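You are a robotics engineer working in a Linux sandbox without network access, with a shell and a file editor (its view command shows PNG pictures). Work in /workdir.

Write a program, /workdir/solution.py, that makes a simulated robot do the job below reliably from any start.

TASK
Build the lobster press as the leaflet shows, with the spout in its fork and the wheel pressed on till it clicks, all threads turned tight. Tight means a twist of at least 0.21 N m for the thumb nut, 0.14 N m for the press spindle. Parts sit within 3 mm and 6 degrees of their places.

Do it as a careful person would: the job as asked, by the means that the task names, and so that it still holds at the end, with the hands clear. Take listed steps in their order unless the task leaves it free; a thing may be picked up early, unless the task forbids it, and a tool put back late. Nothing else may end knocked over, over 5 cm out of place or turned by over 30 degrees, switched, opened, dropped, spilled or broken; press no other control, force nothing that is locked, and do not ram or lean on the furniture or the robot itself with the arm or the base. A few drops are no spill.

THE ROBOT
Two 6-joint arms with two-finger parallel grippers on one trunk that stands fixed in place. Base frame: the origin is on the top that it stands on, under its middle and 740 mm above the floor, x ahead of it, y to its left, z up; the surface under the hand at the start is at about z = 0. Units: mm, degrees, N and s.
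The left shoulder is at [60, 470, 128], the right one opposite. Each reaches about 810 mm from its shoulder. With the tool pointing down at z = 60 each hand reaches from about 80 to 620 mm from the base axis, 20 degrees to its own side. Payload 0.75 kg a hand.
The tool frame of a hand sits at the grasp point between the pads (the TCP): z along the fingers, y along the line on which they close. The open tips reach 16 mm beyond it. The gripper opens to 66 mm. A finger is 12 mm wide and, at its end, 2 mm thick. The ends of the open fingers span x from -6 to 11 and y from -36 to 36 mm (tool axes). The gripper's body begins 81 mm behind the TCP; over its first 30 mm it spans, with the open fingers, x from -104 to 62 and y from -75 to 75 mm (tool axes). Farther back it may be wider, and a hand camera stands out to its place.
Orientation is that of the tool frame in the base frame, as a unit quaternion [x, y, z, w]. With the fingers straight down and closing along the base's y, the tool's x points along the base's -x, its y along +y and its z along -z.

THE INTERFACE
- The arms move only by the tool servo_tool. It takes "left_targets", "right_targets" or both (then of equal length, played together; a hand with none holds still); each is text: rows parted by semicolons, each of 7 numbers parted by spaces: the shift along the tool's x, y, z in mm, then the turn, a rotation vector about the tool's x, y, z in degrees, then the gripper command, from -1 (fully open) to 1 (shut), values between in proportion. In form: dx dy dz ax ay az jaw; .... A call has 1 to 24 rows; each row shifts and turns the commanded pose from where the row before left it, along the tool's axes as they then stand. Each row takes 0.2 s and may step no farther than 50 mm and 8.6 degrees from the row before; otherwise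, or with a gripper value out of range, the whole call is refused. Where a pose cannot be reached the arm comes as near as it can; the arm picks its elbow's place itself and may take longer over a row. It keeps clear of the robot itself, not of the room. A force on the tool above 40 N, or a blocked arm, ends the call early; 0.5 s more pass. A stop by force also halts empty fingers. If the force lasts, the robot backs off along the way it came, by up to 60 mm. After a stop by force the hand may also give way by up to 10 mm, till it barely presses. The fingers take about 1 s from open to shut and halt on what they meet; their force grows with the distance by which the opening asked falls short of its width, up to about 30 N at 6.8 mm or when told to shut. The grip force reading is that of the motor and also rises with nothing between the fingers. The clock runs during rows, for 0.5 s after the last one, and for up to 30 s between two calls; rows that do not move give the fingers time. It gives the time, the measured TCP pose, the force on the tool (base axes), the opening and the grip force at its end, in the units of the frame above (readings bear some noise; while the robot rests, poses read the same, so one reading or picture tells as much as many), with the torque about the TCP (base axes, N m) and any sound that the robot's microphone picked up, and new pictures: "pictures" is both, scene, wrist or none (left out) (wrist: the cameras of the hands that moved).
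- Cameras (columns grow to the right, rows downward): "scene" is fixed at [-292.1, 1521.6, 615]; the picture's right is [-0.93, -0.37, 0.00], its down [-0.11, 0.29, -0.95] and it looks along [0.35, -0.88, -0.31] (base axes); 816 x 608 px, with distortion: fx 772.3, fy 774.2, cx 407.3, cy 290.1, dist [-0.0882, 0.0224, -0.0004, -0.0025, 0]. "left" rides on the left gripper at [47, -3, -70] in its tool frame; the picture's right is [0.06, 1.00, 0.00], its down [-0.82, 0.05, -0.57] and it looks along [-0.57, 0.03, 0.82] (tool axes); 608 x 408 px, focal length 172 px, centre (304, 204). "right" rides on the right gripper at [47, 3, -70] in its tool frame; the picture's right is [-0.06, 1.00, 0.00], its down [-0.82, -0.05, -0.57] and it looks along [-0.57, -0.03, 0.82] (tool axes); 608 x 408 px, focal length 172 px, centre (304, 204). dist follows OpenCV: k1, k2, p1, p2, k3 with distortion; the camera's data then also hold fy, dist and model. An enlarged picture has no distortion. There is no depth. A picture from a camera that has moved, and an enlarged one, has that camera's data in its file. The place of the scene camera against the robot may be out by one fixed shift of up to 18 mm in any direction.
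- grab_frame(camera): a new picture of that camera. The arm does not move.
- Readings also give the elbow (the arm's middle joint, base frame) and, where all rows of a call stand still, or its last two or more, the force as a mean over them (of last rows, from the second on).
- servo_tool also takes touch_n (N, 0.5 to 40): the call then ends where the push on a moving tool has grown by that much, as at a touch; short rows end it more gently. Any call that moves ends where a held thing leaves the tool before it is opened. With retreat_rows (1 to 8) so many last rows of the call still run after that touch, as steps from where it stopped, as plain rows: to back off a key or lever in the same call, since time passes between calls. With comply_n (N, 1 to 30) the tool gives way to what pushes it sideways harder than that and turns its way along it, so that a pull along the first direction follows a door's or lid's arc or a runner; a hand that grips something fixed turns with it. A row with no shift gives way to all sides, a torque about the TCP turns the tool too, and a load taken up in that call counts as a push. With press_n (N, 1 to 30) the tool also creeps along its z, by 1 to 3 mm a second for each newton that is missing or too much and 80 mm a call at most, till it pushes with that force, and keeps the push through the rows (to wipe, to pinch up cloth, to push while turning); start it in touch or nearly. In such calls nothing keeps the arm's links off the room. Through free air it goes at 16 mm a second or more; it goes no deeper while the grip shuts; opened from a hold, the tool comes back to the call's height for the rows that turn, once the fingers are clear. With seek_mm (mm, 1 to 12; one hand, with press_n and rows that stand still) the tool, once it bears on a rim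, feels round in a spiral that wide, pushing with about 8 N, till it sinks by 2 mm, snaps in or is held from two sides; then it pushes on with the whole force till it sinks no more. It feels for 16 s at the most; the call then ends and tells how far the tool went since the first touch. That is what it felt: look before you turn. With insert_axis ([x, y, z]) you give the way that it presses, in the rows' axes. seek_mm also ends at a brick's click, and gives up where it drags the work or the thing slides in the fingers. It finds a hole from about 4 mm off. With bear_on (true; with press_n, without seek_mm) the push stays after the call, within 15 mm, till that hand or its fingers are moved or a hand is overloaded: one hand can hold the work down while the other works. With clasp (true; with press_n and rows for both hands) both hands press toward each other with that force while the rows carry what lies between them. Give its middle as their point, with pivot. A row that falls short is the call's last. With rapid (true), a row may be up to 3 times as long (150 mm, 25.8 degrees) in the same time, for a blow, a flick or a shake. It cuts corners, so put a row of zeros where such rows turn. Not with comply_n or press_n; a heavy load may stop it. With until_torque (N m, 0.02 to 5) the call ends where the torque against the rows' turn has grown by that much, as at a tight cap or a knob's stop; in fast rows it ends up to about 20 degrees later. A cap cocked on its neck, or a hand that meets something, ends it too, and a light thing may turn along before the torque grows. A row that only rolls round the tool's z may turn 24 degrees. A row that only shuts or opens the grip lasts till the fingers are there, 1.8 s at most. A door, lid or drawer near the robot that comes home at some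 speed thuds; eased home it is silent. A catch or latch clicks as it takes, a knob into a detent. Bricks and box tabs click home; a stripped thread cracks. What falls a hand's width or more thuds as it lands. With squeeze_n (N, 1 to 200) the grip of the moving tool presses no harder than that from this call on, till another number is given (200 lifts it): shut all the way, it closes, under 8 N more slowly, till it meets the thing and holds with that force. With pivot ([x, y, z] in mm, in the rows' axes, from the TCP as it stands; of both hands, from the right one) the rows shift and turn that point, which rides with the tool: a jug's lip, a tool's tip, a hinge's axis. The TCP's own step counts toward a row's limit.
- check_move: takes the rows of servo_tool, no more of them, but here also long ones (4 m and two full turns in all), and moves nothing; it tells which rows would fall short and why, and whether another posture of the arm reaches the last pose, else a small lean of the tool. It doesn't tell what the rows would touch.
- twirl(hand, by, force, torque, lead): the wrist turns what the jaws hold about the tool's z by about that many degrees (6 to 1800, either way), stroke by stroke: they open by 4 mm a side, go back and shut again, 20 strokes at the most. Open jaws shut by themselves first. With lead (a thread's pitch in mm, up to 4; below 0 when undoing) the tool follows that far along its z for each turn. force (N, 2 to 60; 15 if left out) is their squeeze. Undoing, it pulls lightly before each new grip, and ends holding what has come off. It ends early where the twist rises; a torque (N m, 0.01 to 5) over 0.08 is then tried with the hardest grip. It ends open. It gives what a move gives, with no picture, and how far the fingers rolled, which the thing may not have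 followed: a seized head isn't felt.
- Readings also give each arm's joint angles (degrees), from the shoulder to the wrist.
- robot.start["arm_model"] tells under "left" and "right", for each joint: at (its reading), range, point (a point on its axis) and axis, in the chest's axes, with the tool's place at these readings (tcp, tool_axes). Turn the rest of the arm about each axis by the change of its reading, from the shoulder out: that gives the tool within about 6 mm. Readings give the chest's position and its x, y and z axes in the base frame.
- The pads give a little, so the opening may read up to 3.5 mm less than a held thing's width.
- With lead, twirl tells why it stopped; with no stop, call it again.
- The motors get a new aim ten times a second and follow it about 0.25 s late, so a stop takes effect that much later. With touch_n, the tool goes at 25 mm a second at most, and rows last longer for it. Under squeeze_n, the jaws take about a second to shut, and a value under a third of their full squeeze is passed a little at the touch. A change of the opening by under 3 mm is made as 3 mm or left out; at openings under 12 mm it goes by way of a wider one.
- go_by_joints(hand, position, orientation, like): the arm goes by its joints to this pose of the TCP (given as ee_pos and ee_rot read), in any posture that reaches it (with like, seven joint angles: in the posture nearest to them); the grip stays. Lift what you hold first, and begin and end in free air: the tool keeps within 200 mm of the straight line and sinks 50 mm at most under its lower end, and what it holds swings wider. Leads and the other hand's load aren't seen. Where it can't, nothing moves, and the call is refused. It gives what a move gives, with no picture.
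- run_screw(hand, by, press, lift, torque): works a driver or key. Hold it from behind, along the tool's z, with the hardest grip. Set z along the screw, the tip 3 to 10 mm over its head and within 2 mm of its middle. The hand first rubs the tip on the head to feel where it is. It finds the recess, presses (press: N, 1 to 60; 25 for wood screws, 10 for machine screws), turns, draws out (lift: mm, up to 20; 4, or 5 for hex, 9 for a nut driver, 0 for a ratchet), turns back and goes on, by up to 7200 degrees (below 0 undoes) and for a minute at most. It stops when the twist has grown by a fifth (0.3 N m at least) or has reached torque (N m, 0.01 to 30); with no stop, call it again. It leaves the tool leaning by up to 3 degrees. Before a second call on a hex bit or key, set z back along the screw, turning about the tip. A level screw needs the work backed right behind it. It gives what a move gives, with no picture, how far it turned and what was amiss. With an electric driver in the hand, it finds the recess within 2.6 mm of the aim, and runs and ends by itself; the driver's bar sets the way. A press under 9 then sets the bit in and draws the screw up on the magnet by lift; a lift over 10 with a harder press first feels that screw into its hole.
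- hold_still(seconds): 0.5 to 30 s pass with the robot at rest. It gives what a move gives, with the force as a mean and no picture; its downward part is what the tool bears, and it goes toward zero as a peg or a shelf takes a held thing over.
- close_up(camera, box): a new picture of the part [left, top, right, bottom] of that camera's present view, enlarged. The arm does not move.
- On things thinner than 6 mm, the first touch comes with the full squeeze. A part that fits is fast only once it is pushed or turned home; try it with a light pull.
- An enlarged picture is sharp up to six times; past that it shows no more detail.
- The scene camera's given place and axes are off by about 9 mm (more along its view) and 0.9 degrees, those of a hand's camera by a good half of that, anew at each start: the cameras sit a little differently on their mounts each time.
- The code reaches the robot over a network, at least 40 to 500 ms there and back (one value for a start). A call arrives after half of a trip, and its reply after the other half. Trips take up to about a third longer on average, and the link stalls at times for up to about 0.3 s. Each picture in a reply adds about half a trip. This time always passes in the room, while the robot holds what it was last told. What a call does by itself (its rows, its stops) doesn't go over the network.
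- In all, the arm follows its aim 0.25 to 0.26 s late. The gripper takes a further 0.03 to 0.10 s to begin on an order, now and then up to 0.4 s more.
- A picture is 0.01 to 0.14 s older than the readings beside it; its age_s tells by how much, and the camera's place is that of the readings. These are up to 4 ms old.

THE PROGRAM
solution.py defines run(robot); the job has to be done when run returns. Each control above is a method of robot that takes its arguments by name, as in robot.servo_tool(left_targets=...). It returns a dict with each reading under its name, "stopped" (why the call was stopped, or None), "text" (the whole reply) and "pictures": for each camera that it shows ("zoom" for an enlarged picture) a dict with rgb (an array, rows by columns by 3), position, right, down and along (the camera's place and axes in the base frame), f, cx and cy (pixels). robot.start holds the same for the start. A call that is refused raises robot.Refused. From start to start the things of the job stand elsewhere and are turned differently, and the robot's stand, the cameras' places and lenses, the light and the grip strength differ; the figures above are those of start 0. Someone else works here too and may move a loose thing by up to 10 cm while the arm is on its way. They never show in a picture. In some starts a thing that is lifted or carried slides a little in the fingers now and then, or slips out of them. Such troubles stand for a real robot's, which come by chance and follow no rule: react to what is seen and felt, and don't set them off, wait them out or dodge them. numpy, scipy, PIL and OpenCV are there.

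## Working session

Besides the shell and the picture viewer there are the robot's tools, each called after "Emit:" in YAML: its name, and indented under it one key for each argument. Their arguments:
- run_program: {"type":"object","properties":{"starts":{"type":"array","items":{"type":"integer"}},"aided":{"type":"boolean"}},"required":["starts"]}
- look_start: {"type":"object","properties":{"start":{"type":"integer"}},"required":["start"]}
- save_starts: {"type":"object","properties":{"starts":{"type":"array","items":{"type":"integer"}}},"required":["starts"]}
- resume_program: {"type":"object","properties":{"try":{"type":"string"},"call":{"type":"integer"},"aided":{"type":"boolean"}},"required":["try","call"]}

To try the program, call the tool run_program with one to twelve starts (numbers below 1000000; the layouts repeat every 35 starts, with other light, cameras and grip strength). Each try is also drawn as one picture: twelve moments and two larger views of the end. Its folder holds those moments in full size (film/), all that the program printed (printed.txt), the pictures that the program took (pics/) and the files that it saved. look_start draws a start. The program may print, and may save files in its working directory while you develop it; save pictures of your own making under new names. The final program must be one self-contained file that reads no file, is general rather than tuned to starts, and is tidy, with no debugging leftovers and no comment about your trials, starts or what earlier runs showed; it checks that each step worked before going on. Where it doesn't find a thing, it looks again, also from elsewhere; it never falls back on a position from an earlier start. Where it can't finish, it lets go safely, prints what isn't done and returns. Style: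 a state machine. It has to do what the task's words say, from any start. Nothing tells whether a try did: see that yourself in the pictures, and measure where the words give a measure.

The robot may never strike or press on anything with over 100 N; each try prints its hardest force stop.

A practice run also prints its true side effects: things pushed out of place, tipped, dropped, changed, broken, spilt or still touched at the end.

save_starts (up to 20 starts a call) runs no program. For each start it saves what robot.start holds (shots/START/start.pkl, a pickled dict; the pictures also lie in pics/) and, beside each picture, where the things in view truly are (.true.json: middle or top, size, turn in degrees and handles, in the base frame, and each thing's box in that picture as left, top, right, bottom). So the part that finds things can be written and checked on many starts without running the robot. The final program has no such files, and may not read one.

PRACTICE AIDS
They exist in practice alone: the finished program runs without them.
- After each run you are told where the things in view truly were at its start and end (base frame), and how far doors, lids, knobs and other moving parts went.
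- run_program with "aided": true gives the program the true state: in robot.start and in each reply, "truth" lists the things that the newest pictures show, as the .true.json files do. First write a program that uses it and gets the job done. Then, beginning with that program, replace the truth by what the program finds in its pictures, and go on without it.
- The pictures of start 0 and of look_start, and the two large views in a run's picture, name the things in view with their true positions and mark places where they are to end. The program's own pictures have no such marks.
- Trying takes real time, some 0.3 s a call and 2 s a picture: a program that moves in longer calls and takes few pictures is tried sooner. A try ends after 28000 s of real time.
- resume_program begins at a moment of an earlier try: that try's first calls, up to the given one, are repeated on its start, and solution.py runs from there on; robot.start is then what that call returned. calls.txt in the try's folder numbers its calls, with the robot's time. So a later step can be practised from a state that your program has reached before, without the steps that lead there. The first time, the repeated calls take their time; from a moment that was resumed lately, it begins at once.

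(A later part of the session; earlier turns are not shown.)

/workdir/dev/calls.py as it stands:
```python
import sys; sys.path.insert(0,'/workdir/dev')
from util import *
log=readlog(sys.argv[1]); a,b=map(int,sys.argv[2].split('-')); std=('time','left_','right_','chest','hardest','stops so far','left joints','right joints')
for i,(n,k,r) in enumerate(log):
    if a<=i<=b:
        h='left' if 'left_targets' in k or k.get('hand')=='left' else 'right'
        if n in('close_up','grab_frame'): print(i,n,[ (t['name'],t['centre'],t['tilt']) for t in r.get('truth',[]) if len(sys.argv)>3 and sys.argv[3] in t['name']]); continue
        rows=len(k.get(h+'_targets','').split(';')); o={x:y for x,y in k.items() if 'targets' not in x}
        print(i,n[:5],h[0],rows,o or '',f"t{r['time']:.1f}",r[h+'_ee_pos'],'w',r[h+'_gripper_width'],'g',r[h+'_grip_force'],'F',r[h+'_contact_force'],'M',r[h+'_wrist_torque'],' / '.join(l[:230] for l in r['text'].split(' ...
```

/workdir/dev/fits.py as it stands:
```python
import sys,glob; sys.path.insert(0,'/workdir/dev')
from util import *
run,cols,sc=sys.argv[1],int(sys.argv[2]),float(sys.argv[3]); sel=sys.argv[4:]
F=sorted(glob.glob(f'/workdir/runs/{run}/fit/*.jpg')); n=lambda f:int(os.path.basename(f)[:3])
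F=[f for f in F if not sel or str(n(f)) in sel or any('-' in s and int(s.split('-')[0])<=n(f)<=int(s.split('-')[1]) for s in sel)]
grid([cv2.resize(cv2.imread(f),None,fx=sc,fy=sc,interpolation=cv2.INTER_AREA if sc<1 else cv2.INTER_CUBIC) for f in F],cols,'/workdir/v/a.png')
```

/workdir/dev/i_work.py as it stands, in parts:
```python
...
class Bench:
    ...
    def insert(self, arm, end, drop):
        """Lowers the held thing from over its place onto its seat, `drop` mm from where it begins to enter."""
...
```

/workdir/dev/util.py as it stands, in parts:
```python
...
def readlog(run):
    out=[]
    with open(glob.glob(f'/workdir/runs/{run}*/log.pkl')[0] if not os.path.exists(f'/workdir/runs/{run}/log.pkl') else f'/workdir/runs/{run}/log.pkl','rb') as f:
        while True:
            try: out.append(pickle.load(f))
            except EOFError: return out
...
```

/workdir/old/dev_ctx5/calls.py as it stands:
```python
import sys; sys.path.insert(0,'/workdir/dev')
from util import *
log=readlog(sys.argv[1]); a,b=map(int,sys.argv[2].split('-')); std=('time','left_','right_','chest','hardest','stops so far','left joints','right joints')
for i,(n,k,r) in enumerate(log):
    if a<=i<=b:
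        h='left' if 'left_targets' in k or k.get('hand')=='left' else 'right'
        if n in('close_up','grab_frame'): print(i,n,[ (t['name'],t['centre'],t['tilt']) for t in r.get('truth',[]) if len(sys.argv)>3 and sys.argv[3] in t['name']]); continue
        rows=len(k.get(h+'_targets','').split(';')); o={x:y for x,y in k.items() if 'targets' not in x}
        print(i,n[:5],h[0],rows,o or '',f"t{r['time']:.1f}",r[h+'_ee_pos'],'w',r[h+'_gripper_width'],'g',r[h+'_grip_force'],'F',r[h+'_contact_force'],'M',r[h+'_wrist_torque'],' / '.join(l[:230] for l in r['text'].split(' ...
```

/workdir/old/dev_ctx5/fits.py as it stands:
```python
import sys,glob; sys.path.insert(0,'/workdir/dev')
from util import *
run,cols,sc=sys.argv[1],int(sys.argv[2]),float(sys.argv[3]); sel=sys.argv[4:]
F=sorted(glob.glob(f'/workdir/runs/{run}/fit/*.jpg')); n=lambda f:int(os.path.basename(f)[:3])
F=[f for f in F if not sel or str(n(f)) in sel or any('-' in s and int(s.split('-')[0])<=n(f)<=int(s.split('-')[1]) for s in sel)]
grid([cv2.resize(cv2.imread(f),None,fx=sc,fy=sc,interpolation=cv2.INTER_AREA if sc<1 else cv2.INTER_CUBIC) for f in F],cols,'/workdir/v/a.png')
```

```bash
cd /workdir; cat > dev/lg.sh <<'P'
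#!/bin/bash
# lg.sh RUN from to : dev.txt between call numbers
awk -v a=$2 -v b=$3 '{ if (match($0,/# ?[0-9]+/)) { s=substr($0,RSTART+1,RLENGTH-1); n=s+0 } if (n>=a && n<=b) print }' /workdir/runs/$1/dev.txt | grep -v "changed by as much" | sed 's/  */ /g; s/ cpu [0-9]*//; s/TRUE-est/T/' | cut -c1-${4:-150}
P
chmod +x dev/lg.sh; sed -i 's/n=lambda f:int(os.path.basename(f)\[:3\])/n=lambda f:int(os.path.basename(f)[:3])/' dev/fits.py; dev/lg.sh 036_start13 58 146; ls runs/036_start13/fit | head -30 | tr '\n' ' '; python3 dev/calls.py 036_start13 78-90 | cut -c1-250 | sed 's/stopped in row.*changed by as much as was asked.*/TOUCH/; s/.insert_axis.*\]}//'
```

```text
 #60 hunt basket 0.55 [295. 249. 43.] t0 | 0.22 [290. 231. 42.] t3 T [-2. -1.1 3. ] tilt 0/0
CHOOSE pot #60 t 149
 route 0.1 left direct lean 0->0
TAKE pot #60 t 149
 #62 recheck share 0.64/205 grade 0.45 T [ 0.5 -2. 1.9] tilt 0/0
 #69 in hand w 2.7 share 0.73/141 moved [0.4 -0.7 1.5 -0.1 -0.2 -0.3] T [-0.3 -2.5 2.5] tilt 0/0
CARRY pot #69 t 164
 #71 in hand w 2.8 share 0.70/140 moved [-0.2 -1.0 0.6 0.8 -0.0 -0.9] T [-1.3 0.6 2.6] tilt 1/0
 #73 register share 0.84/158 [-0.2 0.6 -0.3]
 #82 lower left 10.9 [1.3 -1.4 10.9 -0.8 -0.7 -0.2] F [-0.9 1.7 0.3] w 2.8
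 # 83 STOP stopped in row 3 (left hand): it sank and bears again, or is held from two sides; the commanded pose is now th
 #85 lower left 3.2 [0.2 -0.2 3.2 -0.2 -0.3 -0.1] F [-2.5 5.3 -1.6] w 2.7
!! TROUBLE #85 carry: the pot does not go down onto its seat
RECOVER pot #85 t 193
 #90 follow_press share 0.93/541 T [-3.1 -1.7 0. ] tilt 0/0
CARRY pot #90 t 204
 #93 in hand w 2.8 share 0.73/133 moved [-6.9 0.9 -1.5 -1.2 -8.4 -0.1] T [-1.3 0.6 2. ] tilt 8/8
SET_DOWN pot #93 t 211
 #95 in hand w 2.2 share 0.65/140 moved [-5.8 3.9 -2.7 -3.1 -5.2 -2.1] T [-7. -3.1 -0.4] tilt 2/7
CHOOSE pot #101 t 226
 route 1.1 right direct lean 24->24
TAKE pot #101 t 226
 #104 recheck share 0.74/142 grade 0.62 T [-5.6 -0.2 1.1] tilt 0/0
 #113 in hand w 4.1 share 0.70/148 moved [5.7 1.6 11.7 -2.0 13.4 -3.4] T [ 3.4 -0.7 12.1] tilt 1/13
CARRY pot #113 t 246
!! TROUBLE #114 carry: the right arm did not get through: right hand out of reach, approached as far as the arm can: row 10 (row 10: joint 5 at its en
RECOVER pot #114 t 250
CARRY pot #114 t 250
 #116 in hand w 4.1 share 0.70/147 moved [-1.5 -1.2 -0.1 1.7 -1.6 -1.2] T [-1.9 -4.2 12.4] tilt 12/2
 #119 register share 0.98/118 [0.4 1. 0.5]
 #131 lower left -5.1 [-0.3 0.1 -5.1 0.2 -0.4 0.3] F [ 0.8 4.2 -0.4] w 3.6
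 #132 in hand w 3.6 share 0.69/140 moved [4.7 -0.5 -1.0 -0.2 2.6 -2.1] T [-0.8 -5. 12.5] tilt 10/3
FASTEN pot #132 t 269
CHECK pot #135 t 274
 #136 register share 0.94/189 [0.6 0.6 0.5]
 #136 seated True share 0.94/137 grade 0.69 [0.5 0.3 -0.9 -0.1 0.8 -1.2] T [-0.7 1.2 0. ] tilt 0/0
CHOOSE basket #136 t 274
 route 0.0 left direct lean 0->0
TAKE basket #136 t 274
 #139 recheck share 0.84/183 grade 0.65 T [-2.4 -1.5 1.9] tilt 0/0
 #145 in hand w 2.8 share 0.68/133 moved [-0.6 0.3 1.1 -0.2 -0.3 0.0] T [-2.4 -1.4 3.1] tilt 1/1
CARRY basket #145 t 290
062r.jpg 069f.jpg 071f.jpg 073r.jpg 090f.jpg 093f.jpg 095f.jpg 104r.jpg 113f.jpg 116f.jpg 119r.jpg 132f.jpg 136r.jpg 136s.jpg 139r.jpg 145f.jpg 147f.jpg 150r.jpg 165f.jpg 169r.jpg 169s.jpg 171r.jpg 171s.jpg 173f.jpg 179r.jpg 185f.jpg 187f.jpg 188r.jpg 202f.jpg 206r.jpg 78 servo l 1  t174.6 [330.8, 20.1, 95.1] w 2.8 g 29.1 F [-0.9, 2.7, -3.6] M [-0.09, 0.05, 0.03] 
79 servo l 1  t175.5 [331.0, 19.6, 95.0] w 2.8 g 29.3 F [2.4, -2.0, -2.1] M [-0.03, 0.11, -0.02] 
80 servo l 1  t176.4 [330.0, 18.8, 95.0] w 2.8 g 29.1 F [1.2, -0.7, -2.4] M [-0.15, 0.05, 0.0] 
81 servo l 2 {'touch_n': 9} t178.3 [332.4, 17.5, 85.8] w 2.8 g 28.4 F [1.6, -2.4, 0.2] M [-0.31, 0.01, -0.01] TOUCH
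82 servo l 1 {'touch_n': 9} t179.7 [331.9, 18.2, 85.9] w 2.8 g 28.9 F [-0.9, 1.7, 0.3] M [-0.39, 0.0, -0.01] TOUCH
83 servo l 3 {'press_n': 8, 'seek_mm': 6,  t190.4 [335.5, 18.9, 80.1] w 2.7 g 28.9 F [2.0, -2.3, 1.8] M [0.03, 0.03, -0.03] the left tool went since the first touch: [5.6
84 servo l 1 {'touch_n': 9} t191.3 [336.3, 17.9, 79.0] w 2.7 g 29.3 F [-2.5, 5.0, -0.1] M [-0.13, -0.16, -0.04] 
85 servo l 1 {'touch_n': 8} t192.7 [336.6, 17.7, 78.1] w 2.7 g 29.3 F [-2.5, 5.3, -1.6] M [-0.15, -0.08, -0.03] TOUCH
86 servo l 3 {'touch_n': 16} t194.9 [335.9, 18.2, 94.7] w 2.8 g 28.9 F [0.5, -0.5, -6.2] M [-0.21, 0.05, 0.02] 
87 servo l 3 {'touch_n': 16} t196.6 [335.7, 18.9, 116.4] w 2.8 g 29.0 F [-0.7, 0.8, -5.8] M [-0.22, 0.01, -0.01] 
88 servo l 16  t200.6 [348.8, 446.1, 277.8] w 2.8 g 28.8 F [3.7, -0.2, -1.0] M [-0.14, -0.13, 0.01] 
89 servo r 11  t203.7 [293.0, -70.5, 334.9] w 65.9 g 0.1 F [-1.7, -3.1, -0.8] M [-0.07, 0.11, 0.0] 
90 close_up []
```

```bash
cd /workdir; python3 dev/fits.py 036_start13 4 0.62 69 71 73 93 95 104 113 116; python3 - <<'P'
import sys; sys.path.insert(0,'/workdir/dev')
from util import *
log=readlog('036_start13')
for i in (71,73,90,93,95,104,113,116,132,136):
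    print(i,[(t['centre'],t['yaw'],t['tilt']) for t in log[i][2].get('truth',[]) if 'juice' in t['name'] or 'base' in t['name']])
P
```

```text
71 [([357.0, 52.0, 92.0], -26.0, 0), ([356.0, 50.0, 108.0], -18.0, 1)]
73 [([357.0, 52.0, 92.0], -26.0, 0), ([359.0, 51.0, 102.0], -19.0, 1)]
90 [([357.0, 52.0, 92.0], -26.0, 0), ([347.0, 489.0, 256.0], 24.0, 8)]
93 [([357.0, 52.0, 92.0], -26.0, 0), ([359.0, 47.0, 100.0], -19.0, 8)]
95 [([357.0, 52.0, 92.0], -26.0, 0), ([148.0, 44.0, 68.0], 54.0, 2)]
104 [([357.0, 53.0, 92.0], -27.0, 0), ([141.0, 36.0, 31.0], 53.0, 0)]
113 [([357.0, 53.0, 92.0], -27.0, 0), ([147.0, 36.0, 62.0], 46.0, 1)]
116 [([357.0, 53.0, 92.0], -27.0, 0), ([354.0, 46.0, 123.0], -34.0, 12)]
132 [([357.0, 53.0, 92.0], -27.0, 0), ([356.0, 48.0, 63.0], -33.0, 10)]
136 [([357.0, 53.0, 92.0], -27.0, 0), ([357.0, 50.0, 53.0], -28.0, 0)]
```

View /workdir/v/a.png

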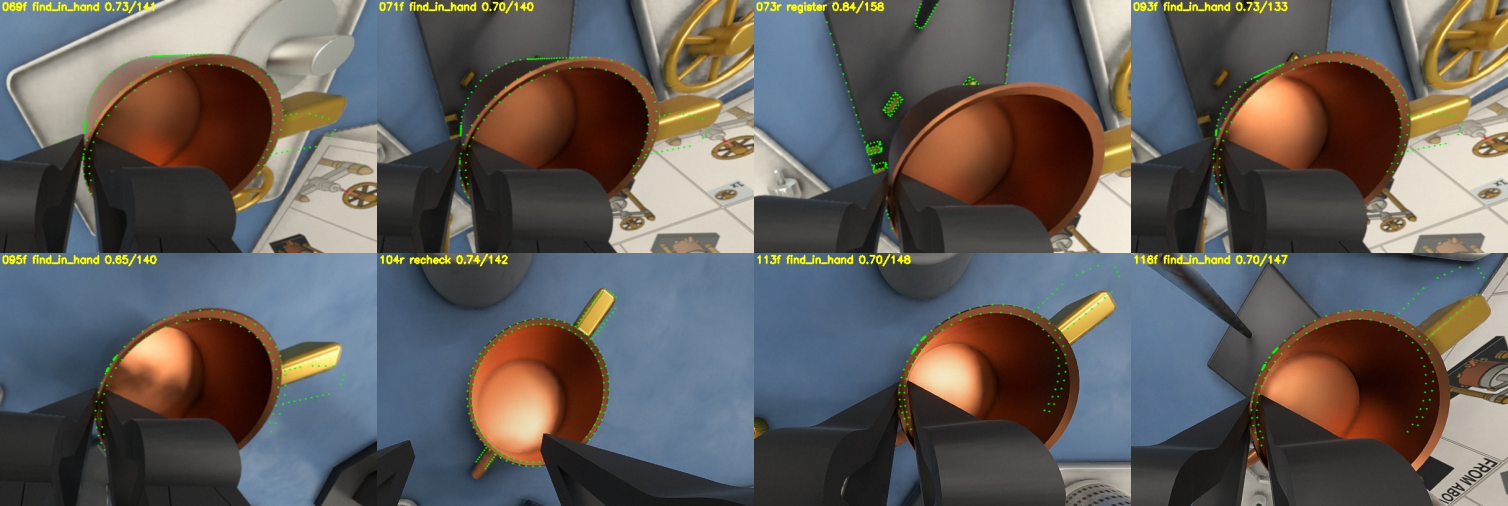

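```bash
cd /workdir; dev/lg.sh 036_start12 340 421 120 | grep -v "hunt\|follow_press\|^RECOVER\|^FIND"; echo; dev/lg.sh 036_start14 355 428 120 | grep -v "follow_press\|^RECOVER\|^FIND"; dev/lg.sh 036_start14 500 532 120 | grep -v "follow_press\|^RECOVER\|^FIND"
```

```text
 #346 nip 0.34 turned 2349 left 0.0
 #351 nip 0.34 turned 2352 left 0.0
CHECK nut #355 t 631
CHOOSE nut #355 t 631
 route 4.3 right via [370. 0.] lean 0->0
TAKE nut #355 t 631
 #359 recheck share 0.72/107 grade 0.60 T [-3.1 -0.5 1.4] tilt 0/0
 ! take the fingers missed the nut
!! TROUBLE #365 take: the fingers missed the nut
CHOOSE nut #368 t 654
CHOOSE nut #374 t 665
 route 4.0 right via [370. 0.] lean 0->0
TAKE nut #374 t 665
 #377 recheck share 0.84/107 grade 0.67 T [-2.8 -0.7 1.7] tilt 0/0
 #383 in hand w 26.7 share 0.67/93 moved [0.8 -0.3 -0.3 -0.0 -0.1 -0.0] T [-2.6 -0.2 2.6] tilt 0/0
SET_DOWN nut #383 t 682
 #385 in hand w 26.7 share 0.73/95 moved [0.0 0.0 -0.3 0.0 -0.2 -0.0] T [-1.6 0.9 2.3] tilt 0/0
CHOOSE nut #393 t 695
 route 1.2 left direct lean 0->0
TAKE nut #393 t 695
 #396 recheck share 0.70/105 grade 0.62 T [-0.9 -0.5 1.9] tilt 0/0
 ! take the fingers met something on their way to the nut
!! TROUBLE #400 take: the fingers met something on their way to the nut
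CHOOSE nut #404 t 717
CHOOSE nut #410 t 728
 route 1.2 left direct lean 0->0
TAKE nut #410 t 728
 #412 recheck share 0.71/106 grade 0.51 T [-1.3 -0.4 1.8] tilt 0/0
 #421 in hand w 27.0 share 0.72/89 moved [-1.6 -0.7 0.7 0.0 0.0 -0.0] T [-1.2 -0.6 2.2] tilt 1/0
CARRY nut #421 t 744

 #356 nip 0.37 turned 2213 left 0.0
 #361 nip 0.36 turned 2216 left 0.0
CHECK nut #365 t 647
CHOOSE nut #365 t 647
 route 3.9 left direct lean 10->10
TAKE nut #365 t 647
 #368 recheck share 0.58/96 grade 0.45 T [-1.7 0. 0.8] tilt 0/0
 #377 in hand w 29.2 share 0.73/82 moved [-2.8 1.7 1.8 -0.0 -0.0 0.0] T [-1.7 1.1 1.8] tilt 1/1
CARRY nut #377 t 668
 # 378 STOP stopped in row 4 (left hand): the force on the tool passed its limit at 40 N (the readings are from after th
!! TROUBLE #378 carry: the left arm did not get through: stopped in row 4 (left hand): the force on the tool passed its 
CHOOSE nut #383 t 678
 #386 hunt nut 0.56 [235. -93. 11.] t1 | 0.46 [232. -98. 34.] t5 T [-2.5 -0.2 6.9] tilt 0/1
 #386 hunt nut 0.39 [233. -93. 19.] t90 | 0.38 [234. -96. 19.] t88 T [-0.9 -0.3 -0.7] tilt 0/90
 #390 hunt nut 0.56 [234. -93. 17.] t1 | 0.00 [228. -63. 11.] t3 T [-2.3 0.3 1.4] tilt 0/1
 #390 hunt nut 0.32 [236. -93. 12.] t90 | 0.31 [234. -92. 10.] t94 T [-4. 0.4 5.8] tilt 0/90
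CHOOSE nut #390 t 692
 route 2.7 left direct lean 10->10
TAKE nut #390 t 692
 #393 recheck share 0.68/97 grade 0.53 T [-1.4 -0.2 0.5] tilt 0/0
 ! take the fingers met something on their way to the nut
!! TROUBLE #399 take: the fingers met something on their way to the nut
CHOOSE nut #403 t 716
 #406 hunt nut 0.56 [234. -93. 11.] t1 | 0.50 [232. -98. 33.] t5 T [-2.5 -0.8 7.1] tilt 0/1
 #406 hunt nut 0.35 [233. -96. 19.] t88 | 0.34 [233. -93. 19.] t90 T [-1.5 1.8 -1.1] tilt 0/88
 #410 hunt nut 0.56 [234. -93. 16.] t0 | 0.00 [227. -66. 17.] t5 T [-2.3 -0.6 2.3] tilt 0/0
 #410 hunt nut 0.29 [235. -93. 14.] t90 | 0.28 [233. -95. 12.] t91 T [-3.1 -0.5 3.9] tilt 0/90
CHOOSE nut #410 t 730
 route 2.9 left direct lean 10->10
TAKE nut #410 t 730
 #413 recheck share 0.95/112 grade 0.74 T [-2.3 -0.8 2.2] tilt 0/0
 ! take the nut is stuck
!! TROUBLE #422 take: the nut is stuck
CARRY nut #426 t 765
 #502 nip 0.39 turned 2203 left 0.0
CHECK nut #506 t 978
CHOOSE spindle #506 t 978
 route 0.4 right direct lean 50->40
TAKE spindle #506 t 978
 #509 recheck share 0.83/172 grade 0.57 T [-3.8 -3. 0.6] tilt 90/90
 ! take the fingers met something on their way to the spindle
!! TROUBLE #514 take: the fingers met something on their way to the spindle
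CHOOSE spindle #516 t 997
 #518 hunt spindle 0.29 [ 504. -320. 43.] t2 | 0.25 [ 492. -353. 43.] t1 T [ -3. -20.5 -28.3] tilt 90/2
 #518 hunt spindle 0.65 [ 505. -340. 16.] t93 | 0.64 [ 505. -340. 16.] t93 T [-3.7 -1.4 -0.5] tilt 90/93
 #522 hunt spindle 0.22 [ 480. -347. 42.] t6 | 0.19 [ 493. -359. 40.] t1 T [ 21.3 5.9 -27.1] tilt 90/6
 #522 hunt spindle 0.60 [ 504. -340. 13.] t91 | 0.32 [ 502. -336. 15.] t95 T [-2.8 -1.3 2. ] tilt 90/91
CHOOSE spindle #522 t 1010
 route 0.6 right direct lean 41->50
TAKE spindle #522 t 1010
 #524 recheck share 0.58/157 grade 0.55 T [-3.6 -2.6 1.6] tilt 90/90
 #530 in hand w 28.9 share 0.76/123 moved [0.2 0.5 -1.9 -0.0 -0.1 -0.0] T [-2.5 -1.6 0.8] tilt 90/90
CARRY spindle #530 t 1020
 #532 in hand w 28.9 share 0.86/122 moved [-0.2 -0.2 0.8 0.1 0.1 0.1] T [-1.5 -0.9 -0.9] tilt 2/2
```

```bash
cd /workdir; wc -l dev/*.py; ls runs | tail -20
```

```text
   489 dev/a_geom.py
    82 dev/b_kin.py
   204 dev/c_arm.py
     9 dev/calls.py
    18 dev/carries.py
   235 dev/d_parts.py
    21 dev/df.py
    41 dev/dimfit.py
   171 dev/e_room.py
   125 dev/f_calib.py
    43 dev/fake.py
     6 dev/fits.py
   199 dev/g_find.py
   151 dev/h_grip.py
    54 dev/hooks.py
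   221 dev/i_work.py
   150 dev/j_screw.py
   244 dev/k_job.py
     8 dev/mk.py
    11 dev/mont.py
    71 dev/rec.py
     6 dev/show.py
    21 dev/state.py
     2 dev/sub.py
    30 dev/t_find.py
    26 dev/t_plan.py
    15 dev/truthroom.py
    81 dev/util.py
     1 dev/x1.py
  2735 total
035_start0
035_start1
035_start10
035_start11
035_start2
035_start3
035_start4
035_start5
035_start6
035_start7
035_start8
035_start9
036_start0
036_start12
036_start13
036_start14
036_start17
036_start22
036_start26
036_start5
```

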